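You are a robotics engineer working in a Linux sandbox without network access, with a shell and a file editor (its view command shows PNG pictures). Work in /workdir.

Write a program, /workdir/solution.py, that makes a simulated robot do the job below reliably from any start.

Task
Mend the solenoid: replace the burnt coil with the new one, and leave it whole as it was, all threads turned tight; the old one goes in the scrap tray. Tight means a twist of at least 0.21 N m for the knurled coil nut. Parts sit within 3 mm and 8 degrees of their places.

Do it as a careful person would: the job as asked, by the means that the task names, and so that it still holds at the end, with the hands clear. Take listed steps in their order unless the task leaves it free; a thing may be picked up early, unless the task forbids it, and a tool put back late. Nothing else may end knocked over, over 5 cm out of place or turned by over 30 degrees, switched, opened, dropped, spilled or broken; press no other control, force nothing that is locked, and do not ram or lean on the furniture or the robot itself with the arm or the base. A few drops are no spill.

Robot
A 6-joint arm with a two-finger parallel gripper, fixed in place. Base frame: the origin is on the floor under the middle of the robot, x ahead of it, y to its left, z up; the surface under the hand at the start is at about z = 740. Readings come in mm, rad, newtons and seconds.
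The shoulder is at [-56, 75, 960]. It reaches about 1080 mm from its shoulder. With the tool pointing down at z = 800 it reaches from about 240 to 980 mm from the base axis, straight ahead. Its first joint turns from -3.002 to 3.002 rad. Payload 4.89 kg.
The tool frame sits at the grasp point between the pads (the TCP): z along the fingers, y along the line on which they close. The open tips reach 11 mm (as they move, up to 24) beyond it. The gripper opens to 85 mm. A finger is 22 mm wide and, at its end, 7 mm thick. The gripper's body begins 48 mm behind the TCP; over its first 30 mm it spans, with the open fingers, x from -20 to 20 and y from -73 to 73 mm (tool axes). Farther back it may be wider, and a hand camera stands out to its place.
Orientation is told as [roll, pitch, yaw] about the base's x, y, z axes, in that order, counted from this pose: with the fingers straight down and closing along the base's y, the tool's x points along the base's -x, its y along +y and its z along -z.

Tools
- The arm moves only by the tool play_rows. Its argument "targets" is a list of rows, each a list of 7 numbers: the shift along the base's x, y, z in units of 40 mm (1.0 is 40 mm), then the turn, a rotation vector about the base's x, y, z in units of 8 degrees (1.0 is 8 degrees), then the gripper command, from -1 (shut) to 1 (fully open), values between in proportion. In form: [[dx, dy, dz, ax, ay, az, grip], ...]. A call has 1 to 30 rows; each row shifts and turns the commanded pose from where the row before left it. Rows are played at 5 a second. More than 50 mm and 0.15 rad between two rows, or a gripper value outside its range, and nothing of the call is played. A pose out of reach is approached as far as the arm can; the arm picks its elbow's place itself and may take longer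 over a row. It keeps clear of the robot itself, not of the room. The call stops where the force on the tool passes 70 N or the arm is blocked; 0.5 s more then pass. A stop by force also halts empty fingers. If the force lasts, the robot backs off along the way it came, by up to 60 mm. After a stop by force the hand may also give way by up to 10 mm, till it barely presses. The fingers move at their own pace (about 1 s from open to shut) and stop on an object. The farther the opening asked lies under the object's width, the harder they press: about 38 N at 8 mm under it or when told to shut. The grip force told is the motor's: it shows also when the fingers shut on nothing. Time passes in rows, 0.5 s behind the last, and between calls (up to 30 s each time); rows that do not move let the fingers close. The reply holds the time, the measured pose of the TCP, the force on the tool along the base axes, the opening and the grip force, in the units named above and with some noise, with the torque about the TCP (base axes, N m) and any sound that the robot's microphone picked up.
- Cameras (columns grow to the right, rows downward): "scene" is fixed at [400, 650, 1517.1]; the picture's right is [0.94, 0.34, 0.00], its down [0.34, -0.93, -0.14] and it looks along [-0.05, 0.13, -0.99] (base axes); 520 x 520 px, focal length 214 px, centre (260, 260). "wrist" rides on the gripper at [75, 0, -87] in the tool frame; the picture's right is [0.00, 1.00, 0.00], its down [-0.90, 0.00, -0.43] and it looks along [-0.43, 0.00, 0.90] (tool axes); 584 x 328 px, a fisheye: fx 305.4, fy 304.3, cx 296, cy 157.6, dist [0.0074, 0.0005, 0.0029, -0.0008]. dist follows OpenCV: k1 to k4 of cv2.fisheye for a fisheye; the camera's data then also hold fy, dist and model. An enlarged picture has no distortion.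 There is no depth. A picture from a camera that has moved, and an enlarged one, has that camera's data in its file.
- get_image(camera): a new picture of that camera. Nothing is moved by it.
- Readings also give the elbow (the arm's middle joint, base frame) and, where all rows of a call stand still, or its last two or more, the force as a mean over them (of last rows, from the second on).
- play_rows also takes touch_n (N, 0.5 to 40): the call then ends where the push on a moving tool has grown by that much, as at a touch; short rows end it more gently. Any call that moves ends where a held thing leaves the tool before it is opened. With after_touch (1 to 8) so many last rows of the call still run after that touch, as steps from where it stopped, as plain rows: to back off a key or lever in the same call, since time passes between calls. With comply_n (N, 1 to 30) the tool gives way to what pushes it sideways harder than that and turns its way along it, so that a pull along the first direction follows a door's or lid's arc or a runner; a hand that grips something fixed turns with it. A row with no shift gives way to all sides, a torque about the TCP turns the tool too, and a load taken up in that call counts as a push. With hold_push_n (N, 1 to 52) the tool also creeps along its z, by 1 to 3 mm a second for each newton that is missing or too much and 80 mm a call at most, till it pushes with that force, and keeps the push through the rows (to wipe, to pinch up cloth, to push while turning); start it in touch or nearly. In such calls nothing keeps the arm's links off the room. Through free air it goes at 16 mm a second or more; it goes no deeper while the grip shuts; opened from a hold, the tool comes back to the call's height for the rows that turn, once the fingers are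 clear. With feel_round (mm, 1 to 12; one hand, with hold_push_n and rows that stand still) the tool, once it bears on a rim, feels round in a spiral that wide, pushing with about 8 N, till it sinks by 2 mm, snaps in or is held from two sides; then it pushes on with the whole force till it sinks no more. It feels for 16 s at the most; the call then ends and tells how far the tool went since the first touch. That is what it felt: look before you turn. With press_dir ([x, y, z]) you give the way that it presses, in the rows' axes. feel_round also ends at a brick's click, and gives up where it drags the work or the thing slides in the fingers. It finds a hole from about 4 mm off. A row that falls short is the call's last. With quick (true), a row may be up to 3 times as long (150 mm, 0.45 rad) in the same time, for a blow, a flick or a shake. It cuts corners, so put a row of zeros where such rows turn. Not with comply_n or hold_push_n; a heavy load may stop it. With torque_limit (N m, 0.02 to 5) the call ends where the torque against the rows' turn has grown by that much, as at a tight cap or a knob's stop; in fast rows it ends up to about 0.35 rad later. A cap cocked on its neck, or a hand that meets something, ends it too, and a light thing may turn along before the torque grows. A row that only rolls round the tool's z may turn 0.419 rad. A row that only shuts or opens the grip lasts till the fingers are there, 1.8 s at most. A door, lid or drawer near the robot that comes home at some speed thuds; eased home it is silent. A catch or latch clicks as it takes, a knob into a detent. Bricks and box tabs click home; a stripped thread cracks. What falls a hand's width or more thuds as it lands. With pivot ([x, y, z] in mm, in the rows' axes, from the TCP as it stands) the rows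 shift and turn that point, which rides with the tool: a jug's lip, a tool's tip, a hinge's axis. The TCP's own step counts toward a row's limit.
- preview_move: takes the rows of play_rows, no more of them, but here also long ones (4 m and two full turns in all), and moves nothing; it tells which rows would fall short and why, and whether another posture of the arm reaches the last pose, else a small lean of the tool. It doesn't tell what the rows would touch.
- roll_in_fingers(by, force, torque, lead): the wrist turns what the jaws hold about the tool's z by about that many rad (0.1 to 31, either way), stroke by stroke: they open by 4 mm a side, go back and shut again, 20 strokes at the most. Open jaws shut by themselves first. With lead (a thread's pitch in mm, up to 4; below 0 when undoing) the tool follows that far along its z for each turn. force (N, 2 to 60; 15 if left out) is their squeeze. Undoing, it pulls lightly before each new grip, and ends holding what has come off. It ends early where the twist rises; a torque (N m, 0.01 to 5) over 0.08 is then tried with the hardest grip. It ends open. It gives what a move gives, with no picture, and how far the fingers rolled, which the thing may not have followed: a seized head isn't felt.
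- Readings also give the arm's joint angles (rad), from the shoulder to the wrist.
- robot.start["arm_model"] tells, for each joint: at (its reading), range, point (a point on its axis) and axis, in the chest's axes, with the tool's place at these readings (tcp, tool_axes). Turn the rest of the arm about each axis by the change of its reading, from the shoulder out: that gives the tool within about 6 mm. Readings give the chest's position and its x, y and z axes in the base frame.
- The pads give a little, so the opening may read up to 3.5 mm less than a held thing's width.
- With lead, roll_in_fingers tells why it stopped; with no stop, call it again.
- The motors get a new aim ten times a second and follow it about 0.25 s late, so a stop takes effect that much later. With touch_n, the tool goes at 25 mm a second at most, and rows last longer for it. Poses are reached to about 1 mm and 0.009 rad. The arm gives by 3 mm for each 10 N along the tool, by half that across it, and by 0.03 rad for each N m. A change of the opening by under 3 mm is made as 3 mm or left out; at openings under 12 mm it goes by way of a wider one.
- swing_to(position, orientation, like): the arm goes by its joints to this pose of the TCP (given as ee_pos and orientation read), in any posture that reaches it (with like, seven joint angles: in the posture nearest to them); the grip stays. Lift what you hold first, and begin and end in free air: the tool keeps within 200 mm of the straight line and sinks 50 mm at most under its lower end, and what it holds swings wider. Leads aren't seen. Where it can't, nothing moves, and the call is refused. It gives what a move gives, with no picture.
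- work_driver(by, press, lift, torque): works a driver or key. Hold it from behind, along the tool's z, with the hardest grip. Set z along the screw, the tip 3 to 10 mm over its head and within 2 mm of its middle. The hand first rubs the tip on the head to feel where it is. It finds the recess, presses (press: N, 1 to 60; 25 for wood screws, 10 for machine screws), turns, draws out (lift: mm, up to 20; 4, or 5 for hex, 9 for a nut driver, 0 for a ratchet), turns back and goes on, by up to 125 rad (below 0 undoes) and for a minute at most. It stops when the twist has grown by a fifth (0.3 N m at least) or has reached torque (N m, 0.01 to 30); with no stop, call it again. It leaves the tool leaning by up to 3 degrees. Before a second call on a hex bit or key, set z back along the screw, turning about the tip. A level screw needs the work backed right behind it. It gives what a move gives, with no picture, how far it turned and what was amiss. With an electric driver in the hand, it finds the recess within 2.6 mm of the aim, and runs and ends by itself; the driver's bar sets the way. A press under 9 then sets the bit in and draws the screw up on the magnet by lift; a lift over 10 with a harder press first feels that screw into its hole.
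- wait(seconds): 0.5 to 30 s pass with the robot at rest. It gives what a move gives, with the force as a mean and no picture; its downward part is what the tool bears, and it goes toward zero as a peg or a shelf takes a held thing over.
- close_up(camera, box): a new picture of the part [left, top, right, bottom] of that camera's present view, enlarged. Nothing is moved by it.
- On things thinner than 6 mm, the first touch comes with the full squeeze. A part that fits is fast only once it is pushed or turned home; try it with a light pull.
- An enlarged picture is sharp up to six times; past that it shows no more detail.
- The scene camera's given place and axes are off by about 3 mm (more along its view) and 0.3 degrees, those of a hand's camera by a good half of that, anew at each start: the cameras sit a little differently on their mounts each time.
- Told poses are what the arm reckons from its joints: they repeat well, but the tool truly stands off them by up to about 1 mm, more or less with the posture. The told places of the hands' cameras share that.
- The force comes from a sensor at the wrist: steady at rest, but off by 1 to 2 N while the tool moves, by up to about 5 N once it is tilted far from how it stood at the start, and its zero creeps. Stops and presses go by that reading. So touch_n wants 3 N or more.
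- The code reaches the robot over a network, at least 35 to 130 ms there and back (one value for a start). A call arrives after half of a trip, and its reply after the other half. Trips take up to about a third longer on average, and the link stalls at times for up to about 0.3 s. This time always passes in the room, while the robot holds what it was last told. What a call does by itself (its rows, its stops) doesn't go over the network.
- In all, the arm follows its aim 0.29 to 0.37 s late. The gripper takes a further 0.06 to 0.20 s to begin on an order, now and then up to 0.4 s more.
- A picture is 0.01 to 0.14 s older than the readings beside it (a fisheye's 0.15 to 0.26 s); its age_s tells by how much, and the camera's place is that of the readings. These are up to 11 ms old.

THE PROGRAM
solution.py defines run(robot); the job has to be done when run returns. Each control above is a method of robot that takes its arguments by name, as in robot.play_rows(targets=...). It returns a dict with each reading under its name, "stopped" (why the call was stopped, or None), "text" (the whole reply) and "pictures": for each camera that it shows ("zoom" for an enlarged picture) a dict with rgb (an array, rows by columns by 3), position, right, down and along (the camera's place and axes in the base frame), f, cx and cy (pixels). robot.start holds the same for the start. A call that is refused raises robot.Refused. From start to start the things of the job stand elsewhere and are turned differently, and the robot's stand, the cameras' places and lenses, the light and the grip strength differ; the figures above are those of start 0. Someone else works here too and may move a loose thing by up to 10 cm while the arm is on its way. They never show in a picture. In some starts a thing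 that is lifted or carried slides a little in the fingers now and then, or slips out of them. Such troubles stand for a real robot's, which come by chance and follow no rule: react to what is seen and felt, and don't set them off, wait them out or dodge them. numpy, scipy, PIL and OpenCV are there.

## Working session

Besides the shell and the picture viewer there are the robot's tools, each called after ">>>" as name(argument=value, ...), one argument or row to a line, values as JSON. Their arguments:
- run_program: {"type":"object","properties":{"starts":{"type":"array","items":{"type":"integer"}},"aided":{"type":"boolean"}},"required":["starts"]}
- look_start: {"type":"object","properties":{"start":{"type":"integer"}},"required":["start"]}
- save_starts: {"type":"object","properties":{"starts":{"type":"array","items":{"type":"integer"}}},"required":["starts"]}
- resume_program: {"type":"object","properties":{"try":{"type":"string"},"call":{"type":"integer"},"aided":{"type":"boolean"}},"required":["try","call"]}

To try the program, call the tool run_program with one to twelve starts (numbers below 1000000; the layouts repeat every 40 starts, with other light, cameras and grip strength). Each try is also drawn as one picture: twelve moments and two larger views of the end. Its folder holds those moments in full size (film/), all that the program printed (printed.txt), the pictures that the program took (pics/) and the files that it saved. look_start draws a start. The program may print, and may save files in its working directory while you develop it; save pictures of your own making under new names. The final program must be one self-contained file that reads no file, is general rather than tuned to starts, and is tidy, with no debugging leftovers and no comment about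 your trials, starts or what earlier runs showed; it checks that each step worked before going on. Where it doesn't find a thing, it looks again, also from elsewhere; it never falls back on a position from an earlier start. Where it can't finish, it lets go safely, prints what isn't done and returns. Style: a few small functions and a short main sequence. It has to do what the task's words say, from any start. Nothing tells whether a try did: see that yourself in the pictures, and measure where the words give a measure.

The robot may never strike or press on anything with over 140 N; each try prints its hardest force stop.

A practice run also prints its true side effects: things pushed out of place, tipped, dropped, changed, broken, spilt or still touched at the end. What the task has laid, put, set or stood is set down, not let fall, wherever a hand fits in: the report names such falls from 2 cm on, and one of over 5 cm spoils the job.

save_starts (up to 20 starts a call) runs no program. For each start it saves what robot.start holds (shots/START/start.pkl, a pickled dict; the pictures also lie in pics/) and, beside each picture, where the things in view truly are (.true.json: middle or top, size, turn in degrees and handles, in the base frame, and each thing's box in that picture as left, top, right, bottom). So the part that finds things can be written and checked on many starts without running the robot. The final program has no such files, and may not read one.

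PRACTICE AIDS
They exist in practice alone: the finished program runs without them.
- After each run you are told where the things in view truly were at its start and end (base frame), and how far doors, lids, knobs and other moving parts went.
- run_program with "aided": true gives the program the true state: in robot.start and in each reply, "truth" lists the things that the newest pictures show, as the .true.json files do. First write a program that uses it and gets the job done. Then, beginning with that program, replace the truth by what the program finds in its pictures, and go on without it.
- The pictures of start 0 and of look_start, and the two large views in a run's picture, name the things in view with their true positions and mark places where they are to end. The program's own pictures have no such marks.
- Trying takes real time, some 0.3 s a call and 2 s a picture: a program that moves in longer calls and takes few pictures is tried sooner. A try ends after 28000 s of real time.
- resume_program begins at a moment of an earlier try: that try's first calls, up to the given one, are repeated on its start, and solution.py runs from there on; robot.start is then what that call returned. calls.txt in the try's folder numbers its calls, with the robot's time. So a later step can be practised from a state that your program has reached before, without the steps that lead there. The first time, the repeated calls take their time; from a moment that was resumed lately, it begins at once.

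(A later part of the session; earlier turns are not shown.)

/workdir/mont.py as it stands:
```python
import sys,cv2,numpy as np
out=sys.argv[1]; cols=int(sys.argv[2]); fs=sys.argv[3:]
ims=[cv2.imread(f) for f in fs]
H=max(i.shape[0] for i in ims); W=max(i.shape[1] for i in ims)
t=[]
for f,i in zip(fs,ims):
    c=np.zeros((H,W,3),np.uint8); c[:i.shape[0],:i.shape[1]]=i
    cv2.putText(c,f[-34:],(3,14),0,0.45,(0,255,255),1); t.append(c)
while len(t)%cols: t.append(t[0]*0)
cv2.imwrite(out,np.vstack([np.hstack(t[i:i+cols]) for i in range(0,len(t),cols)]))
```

```bash
cd /workdir; grep -n -E "FELL|TRUTH|left the tool|MOVED|GAP|FAR|BUMP|strokes" runs/012_start*/printed.txt | cut -c1-260 | head -90
```

```text
runs/012_start1/printed.txt:1:TRUTH burnt coil [638.0, 638.0, 832.0] -45.0 0 [810.0, 854.0]
runs/012_start1/printed.txt:63:strokes 9
runs/012_start1/printed.txt:92:TRUTH new coil [478.0, 689.0, 762.0] 47.0 0 [740.0, 784.0]
runs/012_start1/printed.txt:96:TRUTH new coil [478.0, 689.0, 762.0] 47.0 0 [740.0, 784.0]
runs/012_start1/printed.txt:103:TRUTH new coil [478.0, 689.0, 762.0] 47.0 0 [740.0, 784.0]
runs/012_start1/printed.txt:113:TRUTH new coil [640.0, 638.0, 898.0] -44.0 0 [876.0, 920.0]
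runs/012_start1/printed.txt:116:TRUTH new coil [639.0, 638.0, 832.0] -45.0 0 [810.0, 854.0]
runs/012_start1/printed.txt:121:TRUTH new coil [639.0, 638.0, 832.0] -45.0 0 [810.0, 854.0]
runs/012_start1/printed.txt:122:TRUTH knurled coil nut [608.0, 523.0, 746.0] 69.0 0 [740.0, 753.0]
runs/012_start1/printed.txt:128:TRUTH knurled coil nut [608.0, 523.0, 746.0] 69.0 0 [740.0, 753.0]
runs/012_start1/printed.txt:135:TRUTH knurled coil nut [643.0, 644.0, 881.0] 69.0 0 [874.0, 887.0]
runs/012_start1/printed.txt:137:TRUTH knurled coil nut [643.0, 643.0, 871.0] 69.0 0 [864.0, 877.0]
runs/012_start1/printed.txt:142:TRUTH knurled coil nut [643.0, 643.0, 871.0] 69.0 0 [864.0, 877.0]
runs/012_start2/printed.txt:1:TRUTH burnt coil [532.0, 603.0, 832.0] -45.0 0 [810.0, 854.0]
runs/012_start2/printed.txt:63:strokes 9
runs/012_start2/printed.txt:92:TRUTH new coil [456.0, 783.0, 762.0] -56.0 0 [740.0, 784.0]
runs/012_start2/printed.txt:96:TRUTH new coil [456.0, 783.0, 762.0] -56.0 0 [740.0, 784.0]
runs/012_start2/printed.txt:103:TRUTH new coil [456.0, 783.0, 762.0] -56.0 0 [740.0, 784.0]
runs/012_start2/printed.txt:113:TRUTH new coil [531.0, 604.0, 897.0] -45.0 0 [875.0, 919.0]
runs/012_start2/printed.txt:116:TRUTH new coil [532.0, 603.0, 832.0] -45.0 0 [810.0, 854.0]
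runs/012_start2/printed.txt:121:TRUTH new coil [532.0, 603.0, 832.0] -45.0 0 [810.0, 854.0]
runs/012_start2/printed.txt:122:TRUTH knurled coil nut [501.0, 489.0, 746.0] 70.0 0 [740.0, 753.0]
runs/012_start2/printed.txt:128:TRUTH knurled coil nut [501.0, 489.0, 746.0] 70.0 0 [740.0, 753.0]
runs/012_start2/printed.txt:135:TRUTH knurled coil nut [536.0, 609.0, 880.0] 70.0 0 [873.0, 886.0]
runs/012_start2/printed.txt:137:TRUTH knurled coil nut [537.0, 608.0, 871.0] 70.0 0 [864.0, 877.0]
runs/012_start2/printed.txt:142:TRUTH knurled coil nut [537.0, 608.0, 871.0] 70.0 0 [864.0, 877.0]
runs/012_start3/printed.txt:1:TRUTH burnt coil [567.0, 638.0, 832.0] -45.0 0 [810.0, 854.0]
runs/012_start3/printed.txt:62: #61 155.7 n=8 d=[0.0, 0.0, 16.0] r=[0.0, 0.0, 0.0] {'touch_n': 8} -> [572.2, 643.4, 904.6] [-0.002, 0.0, 2.99] F[-0.5, 0.1, -0.8] T[-0.02, -0.07, -0.01] w0.0 g31.1 {'stopped in row 8': 'the held thing left the tool; the commande
runs/012_start5/printed.txt:1:TRUTH burnt coil [638.0, 638.0, 832.0] -45.0 0 [810.0, 854.0]
runs/012_start5/printed.txt:63:strokes 9
runs/012_start5/printed.txt:92:TRUTH new coil [593.0, 760.0, 762.0] -171.0 0 [740.0, 784.0]
runs/012_start5/printed.txt:98:TRUTH new coil [593.0, 760.0, 762.0] -171.0 0 [740.0, 784.0]
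runs/012_start5/printed.txt:108:TRUTH new coil [593.0, 760.0, 762.0] -171.0 0 [740.0, 784.0]
runs/012_start5/printed.txt:109:FAR
runs/012_start6/printed.txt:1:TRUTH burnt coil [638.0, 638.0, 832.0] -45.0 0 [810.0, 854.0]
runs/012_start6/printed.txt:63:strokes 9
runs/012_start6/printed.txt:66: #64 158.0 n=7 d=[-35.5, -120.5, 0.0] r=[-0.0, 0.0, -0.0]  -> [614.2, 546.9, 905.6] [-0.004, 0.0, 2.99] F[0.4, -0.1, 0.0] T[0.0, 0.07, 0.02] w0.0 g28.1 {'heard': 'thud', 'stopped in row 6': 'the held thing left the tool; the comm
runs/012_start6/printed.txt:70:TRUTH knurled coil nut [612.0, 499.0, 746.0] 72.0 0 [740.0, 753.0]
runs/012_start6/printed.txt:71:FELL from [614.3 546.8 905.7] knurled coil nut {'name': 'knurled coil nut', 'centre': [612.0, 499.0, 746.0], 'size': [28.0, 28.0, 13.0], 'yaw': 72.0, 'tilt': 0, 'foot_top_z': [740.0, 753.0]}
runs/012_start6/printed.txt:107:TRUTH new coil [521.0, 668.0, 762.0] -134.0 0 [740.0, 784.0]
runs/012_start6/printed.txt:111:TRUTH new coil [521.0, 668.0, 762.0] -134.0 0 [740.0, 784.0]
runs/012_start6/printed.txt:118:TRUTH new coil [521.0, 668.0, 762.0] -134.0 0 [740.0, 784.0]
runs/012_start6/printed.txt:128:TRUTH new coil [638.0, 639.0, 896.0] -45.0 0 [874.0, 918.0]
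runs/012_start6/printed.txt:131:TRUTH new coil [639.0, 638.0, 832.0] -45.0 0 [810.0, 854.0]
runs/012_start6/printed.txt:136:TRUTH new coil [639.0, 638.0, 832.0] -45.0 0 [810.0, 854.0]
runs/012_start6/printed.txt:137:TRUTH knurled coil nut [612.0, 499.0, 746.0] 72.0 0 [740.0, 753.0]
runs/012_start6/printed.txt:143:TRUTH knurled coil nut [612.0, 499.0, 746.0] 72.0 0 [740.0, 753.0]
runs/012_start6/printed.txt:150:TRUTH knurled coil nut [644.0, 644.0, 881.0] 72.0 1 [874.0, 888.0]
runs/012_start6/printed.txt:152:TRUTH knurled coil nut [643.0, 643.0, 871.0] 74.0 0 [864.0, 877.0]
runs/012_start6/printed.txt:157:TRUTH knurled coil nut [643.0, 643.0, 871.0] 74.0 0 [864.0, 877.0]
runs/012_start7/printed.txt:1:TRUTH burnt coil [603.0, 532.0, 832.0] -45.0 0 [810.0, 854.0]
runs/012_start7/printed.txt:63:strokes 9
runs/012_start7/printed.txt:66: #64 157.7 n=7 d=[-36.0, -120.0, 0.0] r=[-0.0, 0.0, -0.0]  -> [585.0, 457.9, 906.5] [-0.003, 0.0, 2.992] F[-0.2, 0.4, -0.1] T[-0.05, -0.01, -0.01] w0.0 g32.9 {'heard': 'thud', 'stopped in row 5': 'the held thing left the tool; th
runs/012_start7/printed.txt:70:TRUTH knurled coil nut [793.0, -1186.0, 14.0] -81.0 90 [-6.0, 34.0]
runs/012_start7/printed.txt:71:FELL from [585.1 457.5 906.4] knurled coil nut {'name': 'knurled coil nut', 'centre': [793.0, -1186.0, 14.0], 'size': [28.0, 28.0, 13.0], 'yaw': -81.0, 'tilt': 90, 'foot_top_z': [-6.0, 34.0]}
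```

```bash
cd /workdir; cat > dump.py <<'E'
import sys,pickle,cv2,glob,os
def load(f):
    d=pickle.load(open(f,'rb')); p=dict(d['pic']); 
    if p['rgb'].ndim<3: p['rgb']=cv2.imdecode(p['rgb'],1)
    d['pic']=p; return d
if __name__=='__main__':
    out=sys.argv[1]; cols=int(sys.argv[2]); size=int(sys.argv[3])
    import numpy as np
    t=[]
    for f in sys.argv[4:]:
        i=load(f)['pic']['rgb'][:,:,::-1]
        s=size/max(i.shape[:2]); i=cv2.resize(i,None,fx=s,fy=s,interpolation=cv2.INTER_AREA)
        t.append((f,i))
    H=max(i.shape[0] for f,i in t); W=max(i.shape[1] for f,i in t); o=[]
    for f,i in t:
        c=np.zeros((H,W,3),np.uint8); c[:i.shape[0],:i.shape[1]]=i
        cv2.putText(c,f[-30:-4],(3,14),0,0.42,(0,255,255),1); o.append(c)
    while len(o)%cols: o.append(o[0]*0)
    cv2.imwrite(out,np.vstack([np.hstack(o[i:i+cols]) for i in range(0,len(o),cols)]))
E
python3 dump.py v/a.png 4 440 runs/012_start1/p*z.pkl; python3 dump.py v/b.png 3 584 runs/0{09,12}_start*/p*survey.pkl
```

```text
(no output)
```

View /workdir/v/a.png

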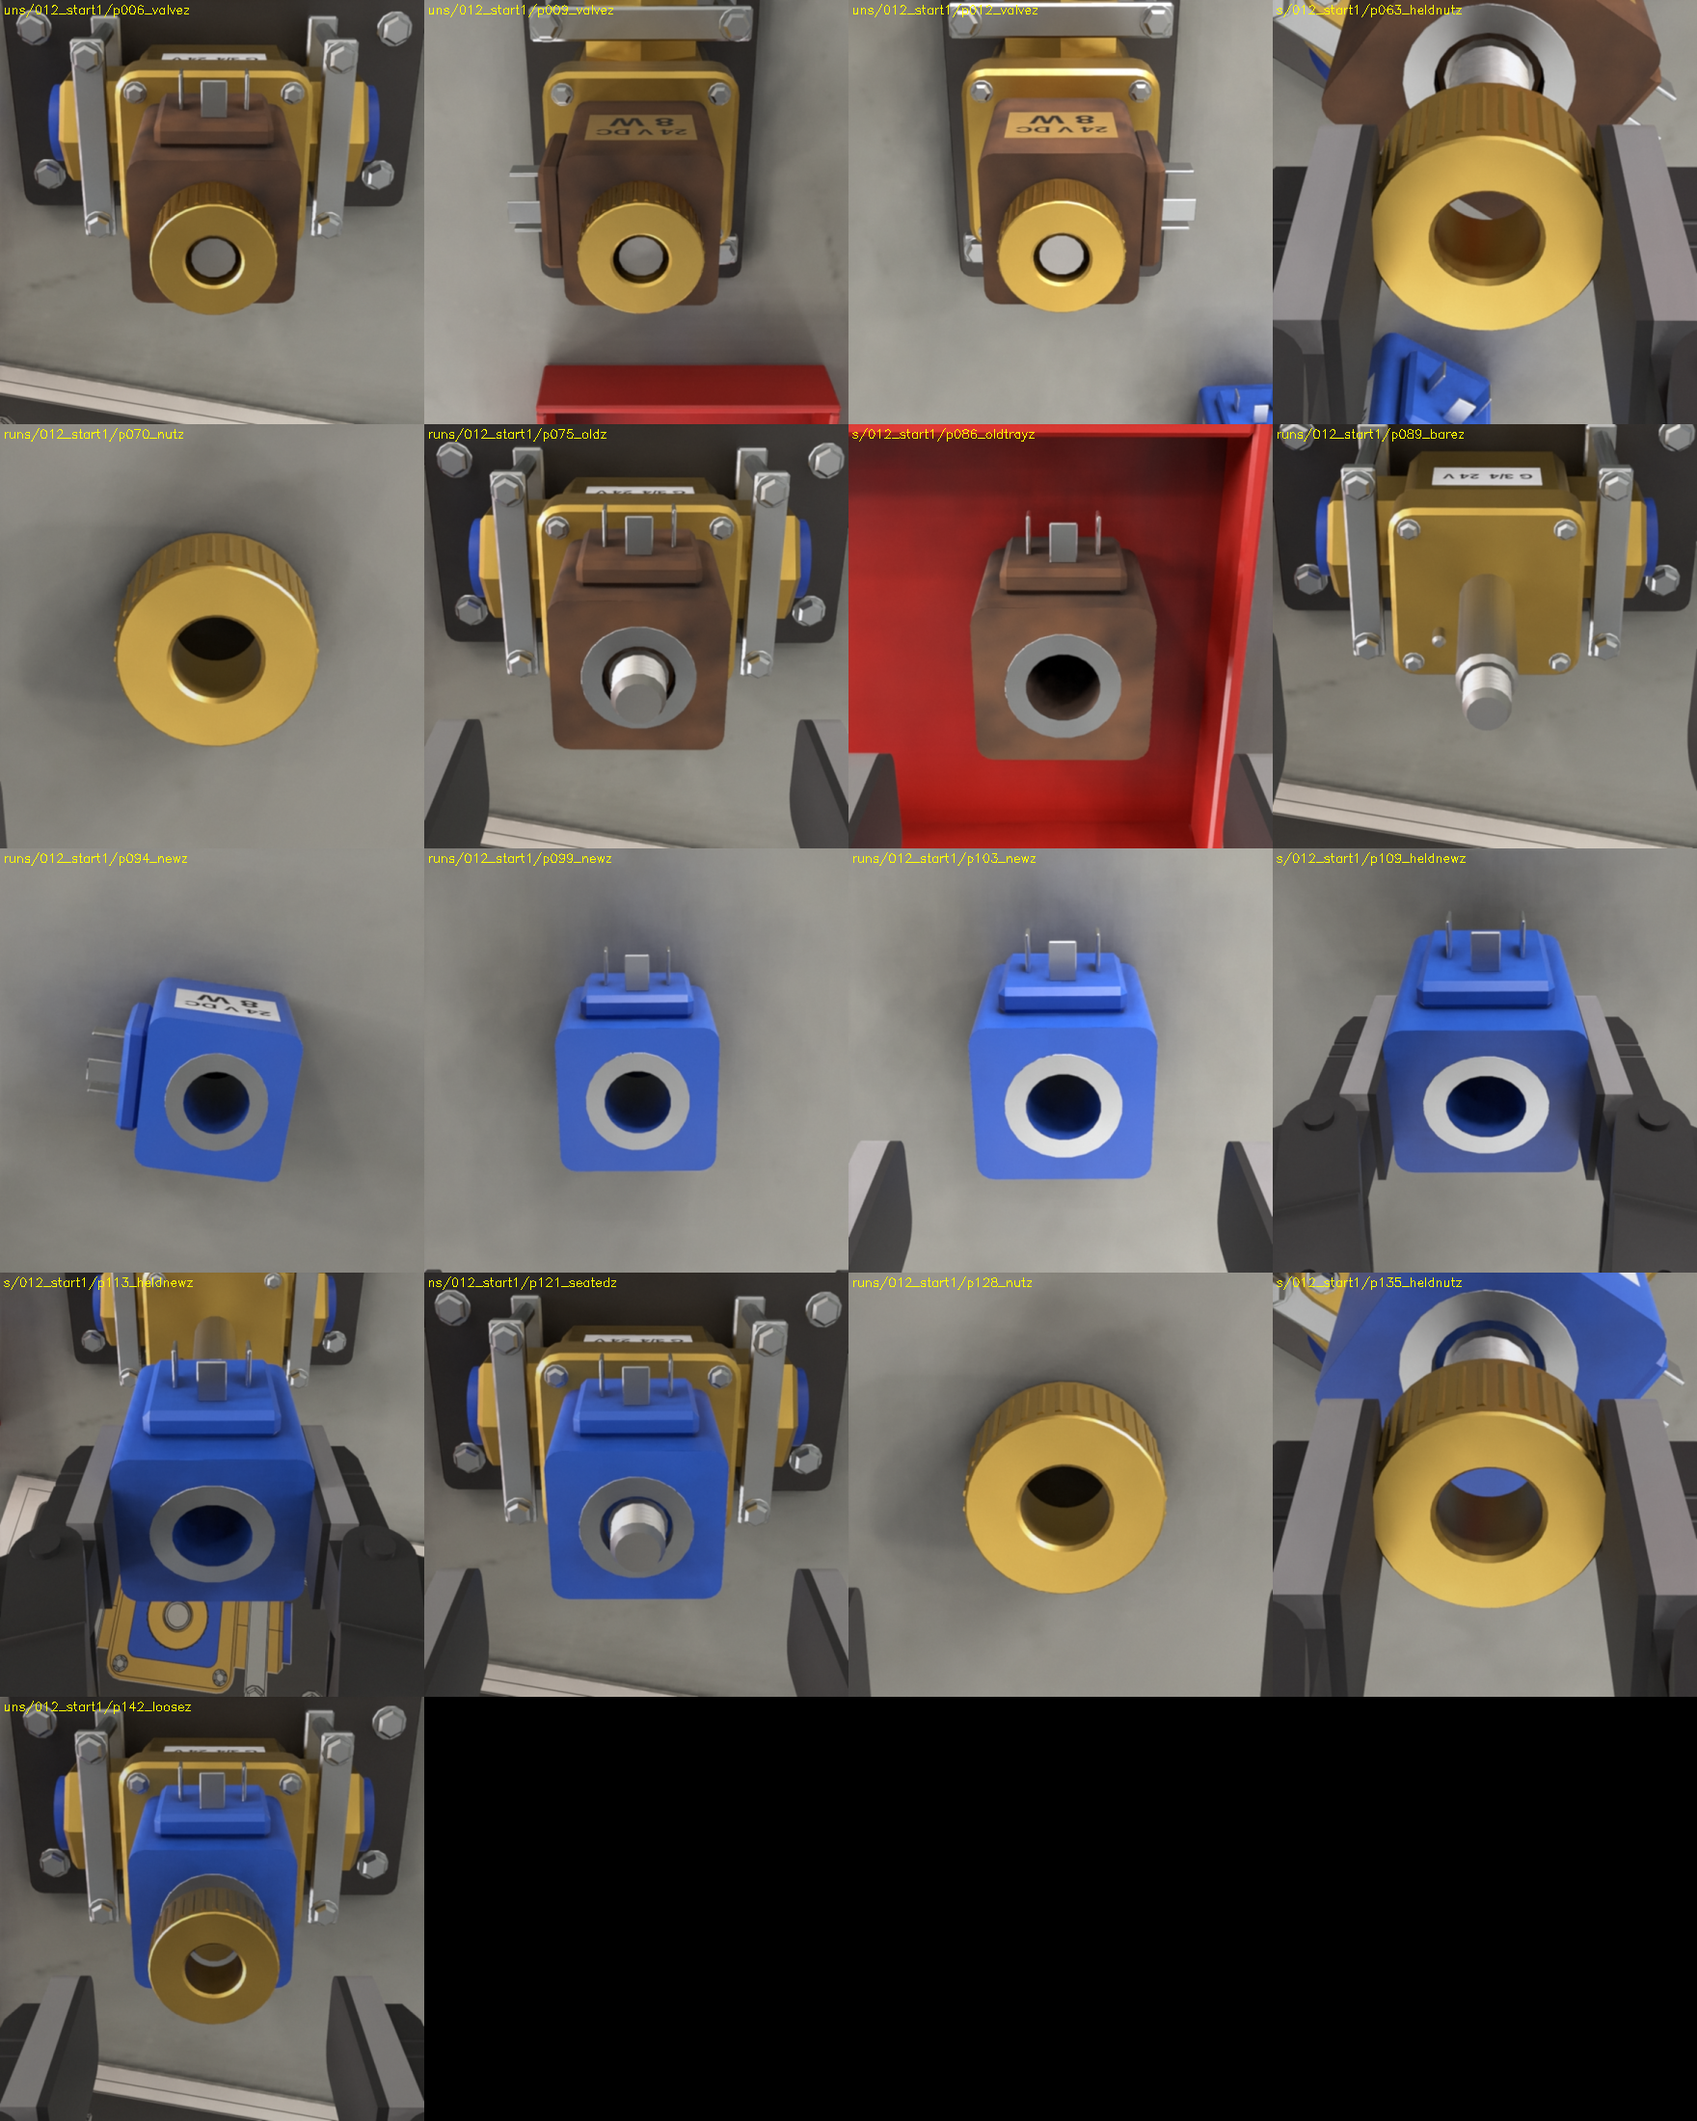

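View /workdir/v/b.png

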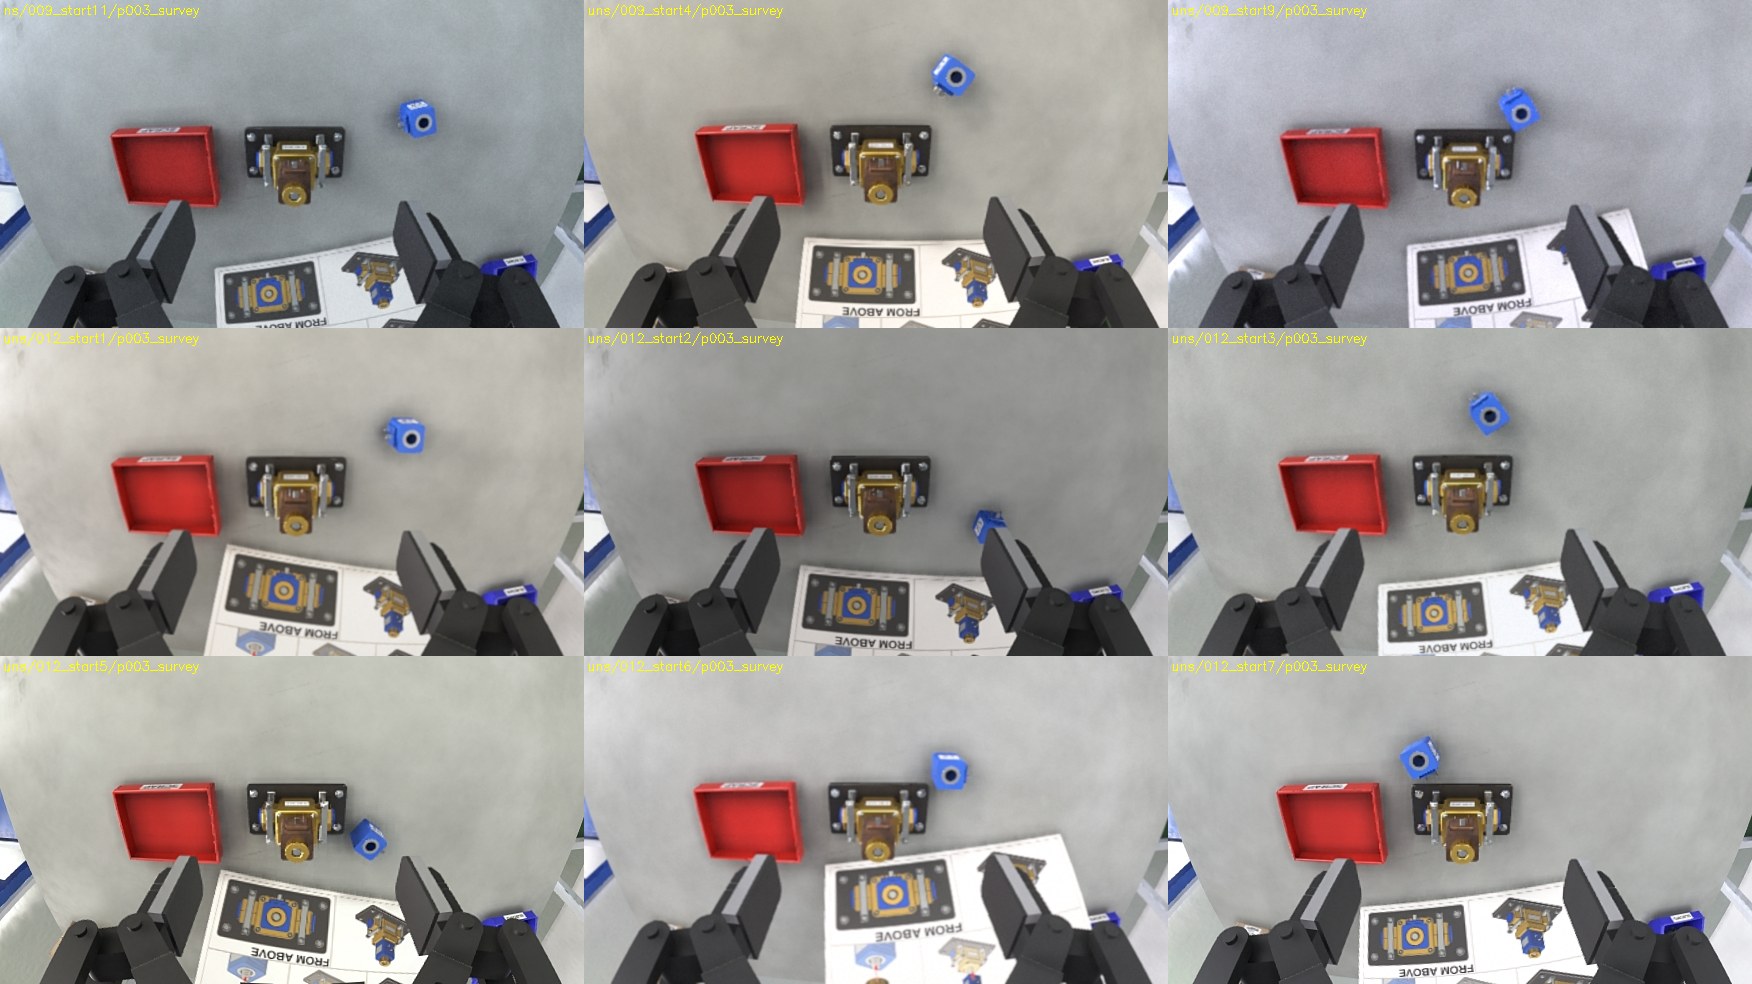

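```bash
cd /workdir; python3 -c "import scipy,sys;print(scipy.__version__,sys.version)"; cat > hue.py <<'E'
import glob,numpy as np,cv2
from dump import load
rows=[]
for run in sorted(glob.glob('runs/0[01][92]_start*')):
    s=glob.glob(run+'/p*survey.pkl')
    if not s: continue
    im=load(s[0])['pic']['rgb'].astype(np.float32); g=np.median(im[:120].reshape(-1,3),0); 
    out=[]
    for tag in ('valvez','oldtrayz'):
        for f in sorted(glob.glob(run+f'/p*_{tag}.pkl'))[:2]:
            z=load(f)['pic']['rgb'].astype(np.float32)/g
            z=cv2.GaussianBlur(z,(0,0),1.5)
            a=np.log((z[...,0]+.03)/(z[...,1]+.03)); b=np.log((z[...,1]+.03)/(z[...,2]+.03))
            hsv=cv2.cvtColor(z,cv2.COLOR_RGB2HSV)
            h=(hsv[...,0]+20)%360
            v=cv2.applyColorMap(np.clip(h*3,0,255).astype(np.uint8),cv2.COLORMAP_JET); v[hsv[...,1]<.2]=0
            w=cv2.applyColorMap(np.clip(b*180,0,255).astype(np.uint8),cv2.COLORMAP_JET)
            out+= [cv2.resize(v,(200,200)),cv2.resize(w,(200,200))]
    print(run,g)
    while len(out)<6: out.append(out[0]*0)
    rows.append(np.hstack(out))
cv2.imwrite('v/a.png',np.vstack(rows))
E
python3 hue.py; ls runs/007_start0 runs/004_start0 runs/002_start0
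```

```text
1.16.1 3.13.15 (main, Aug  5 2026, 12:25:43) [GCC 15.3.0]
runs/009_start11 [161. 169. 173.]
runs/009_start4 [182. 179. 170.]
runs/009_start9 [180. 182. 192.]
runs/012_start1 [191. 188. 179.]
runs/012_start2 [149. 150. 147.]
runs/012_start3 [173. 175. 172.]
runs/012_start5 [192. 193. 183.]
runs/012_start6 [195. 195. 194.]
runs/012_start7 [186. 187. 185.]
runs/002_start0:
calls.txt
film
film.png
pics
printed.txt
solution.py
x_a.pkl
x_a.png
x_b.pkl
x_b.png
x_b2.pkl
x_b2.png
x_b2z.pkl
x_b2z.png
x_bz.pkl
x_bz.png
x_c.pkl
x_c.png
x_cz.pkl
x_cz.png
x_d.pkl
x_d.png
x_dz.pkl
x_dz.png
x_e.pkl
x_e.png
x_ez.pkl
x_ez.png
x_f.pkl
x_f.png
x_fz.pkl
x_fz.png
x_g.pkl
x_g.png
x_gz.pkl
x_gz.png
x_sheet.pkl
x_sheet.png
x_sheetz.pkl
x_sheetz.png

runs/004_start0:
calls.txt
film
film.png
pics
printed.txt
solution.py
x_c0z.pkl
x_c0z.png
x_c1z.pkl
x_c1z.png
x_c2z.pkl
x_c2z.png
x_dz.pkl
x_dz.png
x_ez.pkl
x_ez.png
x_fz.pkl
x_fz.png
x_g.pkl
x_g.png
x_h.pkl
x_h.png
x_i.pkl
x_i.png
x_jz.pkl
x_jz.png
x_kz.pkl
x_kz.png

runs/007_start0:
calls.txt
film
film.png
pics
printed.txt
solution.py
x_dz.pkl
x_dz.png
x_ez.pkl
x_ez.png
x_fz.pkl
x_fz.png
x_g.pkl
x_g.png
x_h.pkl
x_h.png
x_i.pkl
x_i.png
x_jz.pkl
x_jz.png
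x_k.pkl
x_k.png
x_kz.pkl
x_kz.png
x_l.pkl
x_l.png
x_lz.pkl
x_lz.png
x_mz.pkl
x_mz.png
x_nz.pkl
x_nz.png
x_oz.pkl
x_oz.png
```

View /workdir/v/a.png

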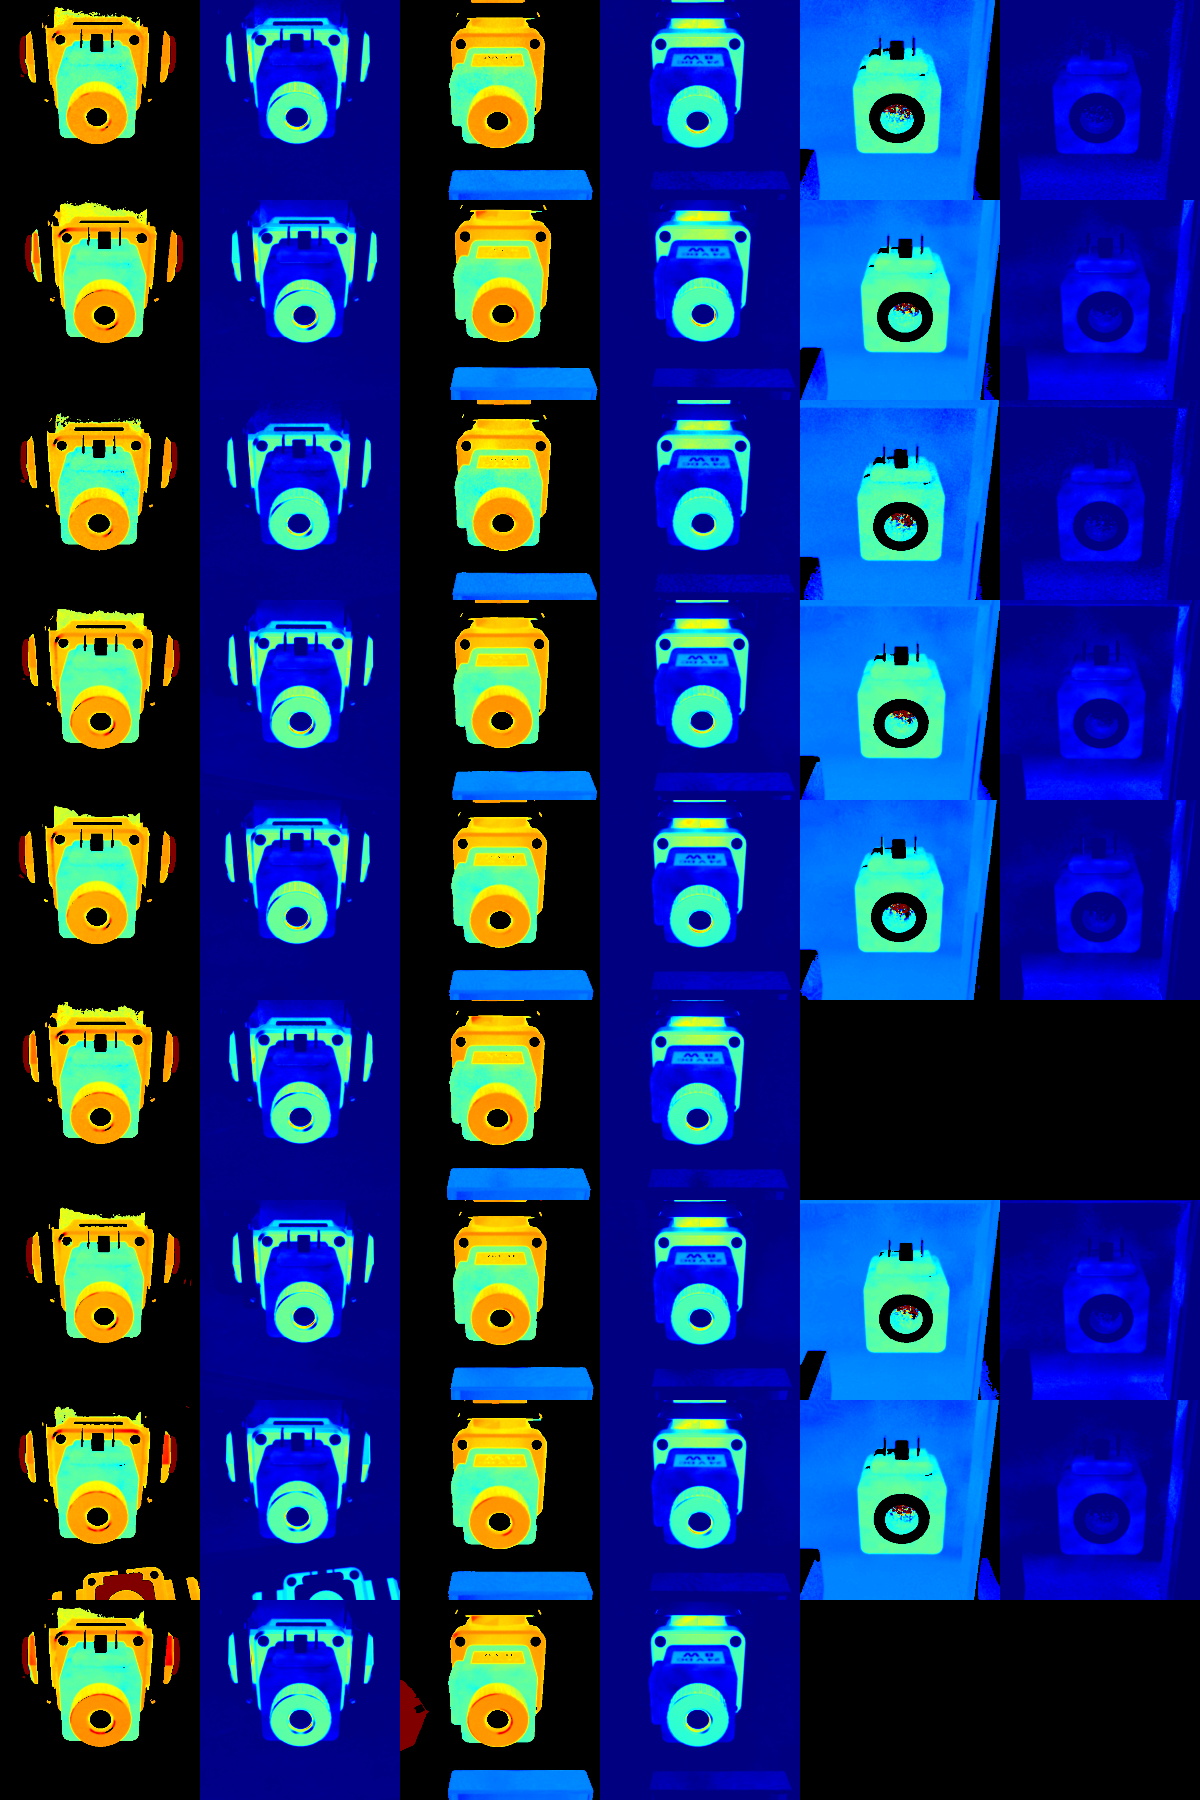

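```bash
cd /workdir; python3 mont.py v/a.png 3 runs/007_start0/x_kz.png runs/002_start0/x_sheetz.png runs/007_start0/x_lz.png
```

```text
(no output)
```

View /workdir/v/a.png

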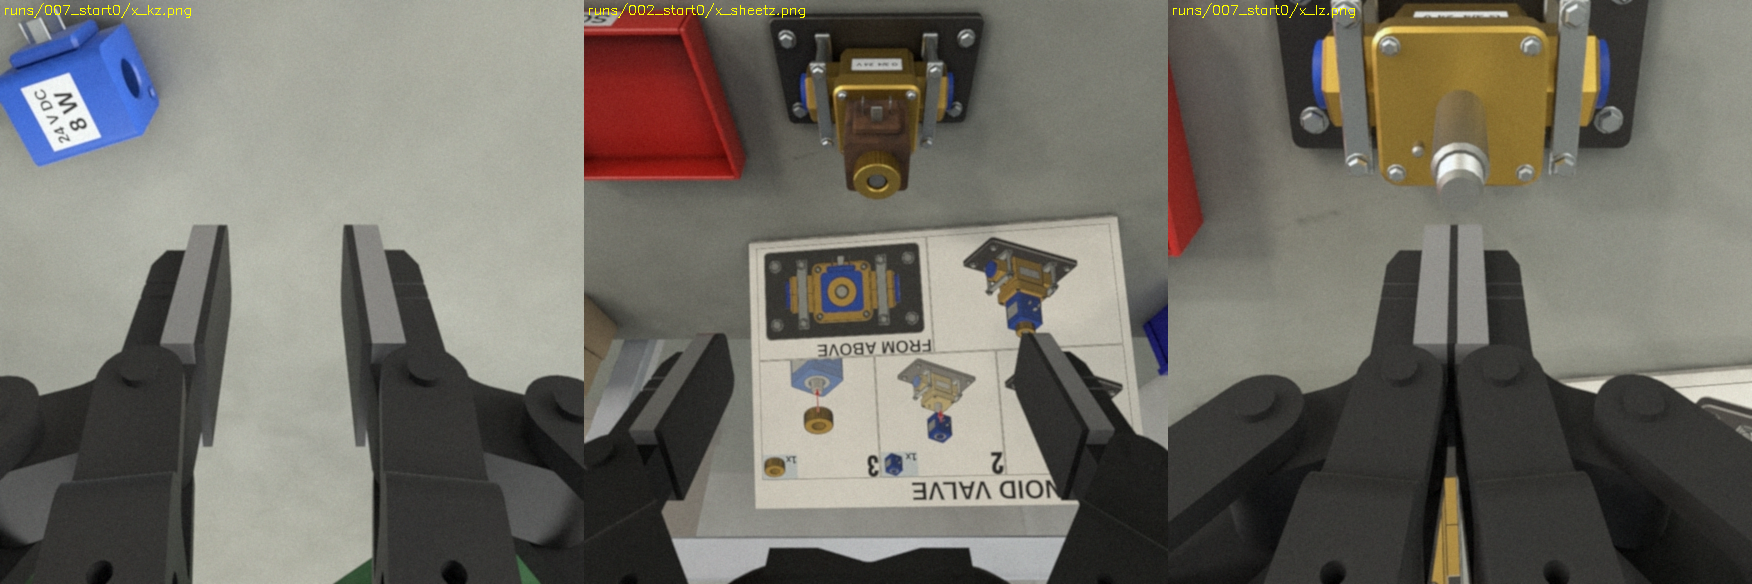

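```bash
cd /workdir; cat > src/a_geometry.py <<'E'
import cv2
import numpy as np
from scipy.spatial.transform import Rotation

X, Y, Z = np.eye(3)
QUARTER = np.pi / 2


def turn(vector):
    return Rotation.from_rotvec(vector).as_matrix()


def rotvec(matrix):
    return Rotation.from_matrix(matrix[:3, :3]).as_rotvec()


def pose(origin=(0, 0, 0), axes=np.eye(3)):
    return np.block([[axes[:3, :3], np.reshape(origin, (3, 1))], [np.zeros(3), 1.0]])


def level(origin, yaw):
    return pose(origin, turn(yaw * Z))


def carried(frame, points):
    return np.asarray(points, float) @ frame[:3, :3].T + frame[:3, 3]


def nudged(frame, shift, swing=(0, 0, 0)):
    return pose(frame[:3, 3] + shift, turn(swing) @ frame[:3, :3])


def bearing(vector):
    return np.arctan2(vector[1], vector[0])


def circle(radius, z):
    angles = np.linspace(0, 2 * np.pi, 32, endpoint=False)
    return np.c_[radius * np.cos(angles), radius * np.sin(angles), np.full(32, z)]


def box(xs, ys, zs):
    return np.array([[x, y, z] for x in xs for y in ys for z in zs], float)
E
cat > src/b_vision.py <<'E'


# A shape is a list of convex patches: (points, how surely it has the part's colour, the way it faces).
NUT = [(np.vstack([circle(r, z) for r, z in ((13.3, -6.5), (14, -5.8), (14, 5.8), (13.3, 6.5))]), 1, None),
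       (circle(5.6, 6.5), 0.5, Z), (circle(5.6, -6.5), 0.5, -Z)]
COIL = [(np.vstack([circle(4, 0) + corner for corner in box((-15, 15), (-16, 16), (-22, 22))]), 1, None),
        (box((-24, -19), (-14, 14), (-14, 14)), 1, None),
        (circle(12, 22), 0, Z), (circle(7.5, 22), 0.5, Z), (circle(7.5, -22), 0.5, -Z),
        (box((-14, 14), [20], (-4, 14)), 0, Y), (box((-14, 14), [-20], (-4, 14)), 0, -Y)]
CAPPED_COIL = COIL + [(NUT[0][0] + 28.5 * Z, 0, None)]
HUES = {"red": (-15, 9), "brown": (9, 27), "brass": (27, 60), "blue": (205, 238)}


class View:
    def __init__(self, picture, white, offset=np.zeros(3)):
        self.picture = picture
        self.axes = np.array([picture["right"], picture["down"], picture["along"]], float)
        self.origin = np.array(picture["position"], float) + offset
        smooth = cv2.GaussianBlur(picture["rgb"].astype(np.float32), (0, 0), 1.0) / np.float32(white)
        self.hsv = cv2.cvtColor(smooth, cv2.COLOR_RGB2HSV)

    def pixels(self, points):
        x, y, depth = self.axes @ (np.reshape(points, (-1, 3)) - self.origin).T
        f, scale = self.picture["f"], 1 / np.maximum(depth, 1.0)
        if "dist" in self.picture:
            aside = np.hypot(x, y) + 1e-9
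            angle = np.arctan2(aside, depth)
            scale = angle * np.polyval([*self.picture["dist"][::-1], 1], angle ** 2) / aside
        return np.c_[f * scale * x + self.picture["cx"], self.picture.get("fy", f) * scale * y + self.picture["cy"]]

    def mask(self, colour):
        hue, saturation, value = cv2.split(self.hsv)
        low, high = HUES[colour]
        return np.float32(((hue - low) % 360 < high - low) & (saturation * value / (value + 0.08) > 0.23))

    def draw(self, shape, at):
        canvas = np.zeros(self.hsv.shape[:2], np.uint8)
        eye = carried(np.linalg.inv(at), self.origin)
        for points, shade, facing in shape:
            if facing is None or facing @ (eye - points[0]) > 0:
                outline = cv2.convexHull(np.int32(self.pixels(carried(at, points)) * 16))
                cv2.fillConvexPoly(canvas, outline, int(200 * shade), shift=4)
        return canvas


def softened(image, blur):
    small = cv2.resize(image, None, fx=0.25, fy=0.25, interpolation=cv2.INTER_AREA)
    return cv2.GaussianBlur(np.float32(small), (0, 0), blur / 4).ravel()


def match(view, mask, shape, at):
    drawn = view.draw(shape, at) / 200
    near = cv2.dilate(view.draw([(points, 1, None) for points, _, _ in shape], at), np.ones((25, 25))) > 0
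    return 1 - np.abs(drawn - mask)[near & (drawn != 0.5)].sum() / (drawn.sum() + 1) if drawn.any() else 0


def fit(view, mask, shape, at, free):
    """Shift and turn a shape till its drawing covers the mask; free picks from x, y, z and the turns about them."""
    moves = np.diag([1, 1, 1, 0.05, 0.05, 0.05])[list(free)]
    for blur in (24, 24, 16, 16, 8, 8, 8, 4, 4, 4, 4):
        def sketch(step):
            return softened(view.draw(shape, nudged(at, step[:3], step[3:])), blur)
        steps = moves * blur / 8
        slopes = np.array([(sketch(step) - sketch(-step)) / 2 for step in steps])
        normal = slopes @ slopes.T
        damping = np.eye(len(steps)) * (1e-3 * np.trace(normal) / len(steps) + 1)
        amounts = np.linalg.solve(normal + damping, slopes @ (softened(mask * 200, blur) - sketch(np.zeros(6))))
        step = np.clip(amounts, -3, 3) @ steps
        at = nudged(at, step[:3], step[3:])
    return at
E
cat > vt.py <<'E'
import glob,sys,time,pickle,numpy as np,cv2
from dump import load
exec(open('src/a_geometry.py').read()+open('src/b_vision.py').read())
def white(run):
    im=load(glob.glob(run+'/p*survey.pkl')[0])['pic']['rgb']; return np.median(im.reshape(-1,3),0)
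def truth(d,name):
    for t in d['truth'] or []:
        if t['name']==name:
            c=np.array(t['centre'],float)
            if 'nut' in name: return level(at_z(c,np.mean(t['foot_top_z'])),0)
            y=np.radians(t['yaw']+90); return level(c+7.5*np.array([np.cos(y),np.sin(y),0]),y)
def at_z(c,z): return np.array([c[0],c[1],z])
def overlay(view,mask,shape,at,txt=''):
    im=view.picture['rgb'][:,:,::-1].copy(); d=view.draw(shape,at)
    e=cv2.morphologyEx(d,cv2.MORPH_GRADIENT,np.ones((2,2)))>0
    m=cv2.morphologyEx(np.uint8(mask),cv2.MORPH_GRADIENT,np.ones((2,2)))>0
    im[m]=(255,0,255); im[e]=(0,255,0)
    c=np.zeros((584,584,3),np.uint8); c[:im.shape[0],:im.shape[1]]=im
    cv2.putText(c,txt,(3,16),0,0.55,(0,255,255),1); return c
def sheet(ims,cols,out='v/a.png',size=584):
    ims=[cv2.resize(i,(size,size),interpolation=cv2.INTER_AREA) for i in ims]
    while len(ims)%cols: ims.append(ims[0]*0)
    cv2.imwrite(out,np.vstack([np.hstack(ims[i:i+cols]) for i in range(0,len(ims),cols)]))
E
cat > t1.py <<'E'
from vt import *
run='runs/012_start1'; w=white(run); ims=[]
for f,name,col,shape in [('p009_valvez','burnt coil','brown',CAPPED_COIL),('p009_valvez','knurled coil nut','brass',NUT),('p135_heldnutz','knurled coil nut','brass',NUT),('p094_newz','new coil','blue',COIL),('p109_heldnewz','new coil','blue',COIL),('p075_oldz','burnt coil','brown',COIL)]:
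    d=load(f'{run}/{f}.pkl'); v=View(d['pic'],w); m=v.mask(col); t=truth(d,name)
    if t is None: print(f,[x['name'] for x in d['truth']]); continue
    t0=time.time(); at=fit(v,m,shape,t,range(5 if shape is NUT else 6))
    print(f,np.round(at[:3,3]-t[:3,3],2),np.round(np.degrees(rotvec(at@np.linalg.inv(t))),1),round(match(v,m,shape,at),3),round(time.time()-t0,2))
    ims.append(overlay(v,m,shape,at,f))
sheet(ims,3)
print({k:x for k,x in d['pic'].items() if k!='rgb'}); print({k:x for k,x in load(run+'/p003_survey.pkl')['pic'].items() if k!='rgb'})
E
python3 t1.py
```

```text
p009_valvez [0.76 0.58 1.7 ] [-0.4 -0.9  0.6] 0.863 0.06
p009_valvez [0.35 1.66 3.77] [-5.4 -5.6 -0.9] 0.984 0.03
p135_heldnutz [ 1.21 -0.88  1.56] [0.8 8.9 0.2] 0.96 0.03
p094_newz [-0.94 -0.61  6.16] [ 0.8 -0.7  0.6] 0.921 0.05
p109_heldnewz [ 1.4  -1.51  2.82] [1.4 1.4 0.8] 0.902 0.05
p075_oldz [1.21 1.61 0.52] [ 2.5 -2.2  0.4] 0.873 0.06
{'position': array([590.6, 590.9, 992.6]), 'right': array([-0.7089,  0.7053, -0.003 ]), 'down': array([0.6361, 0.6413, 0.4291]), 'along': array([ 0.3046,  0.3022, -0.9033]), 'f': 959.7, 'cx': 293.8, 'cy': 295.6, 'age_s': 0.204}
{'position': array([ 506.3,  505. , 1168.2]), 'right': array([-0.7096,  0.7046,  0.0018]), 'down': array([0.6375, 0.6408, 0.4277]), 'along': array([ 0.3002,  0.3046, -0.9039]), 'f': 305.4, 'cx': 296.0, 'cy': 157.6, 'fy': 304.3, 'dist': array([ 0.0074,  0.0005,  0.0029, -0.0008]), 'model': 'fisheye', 'age_s': 0.193}
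```

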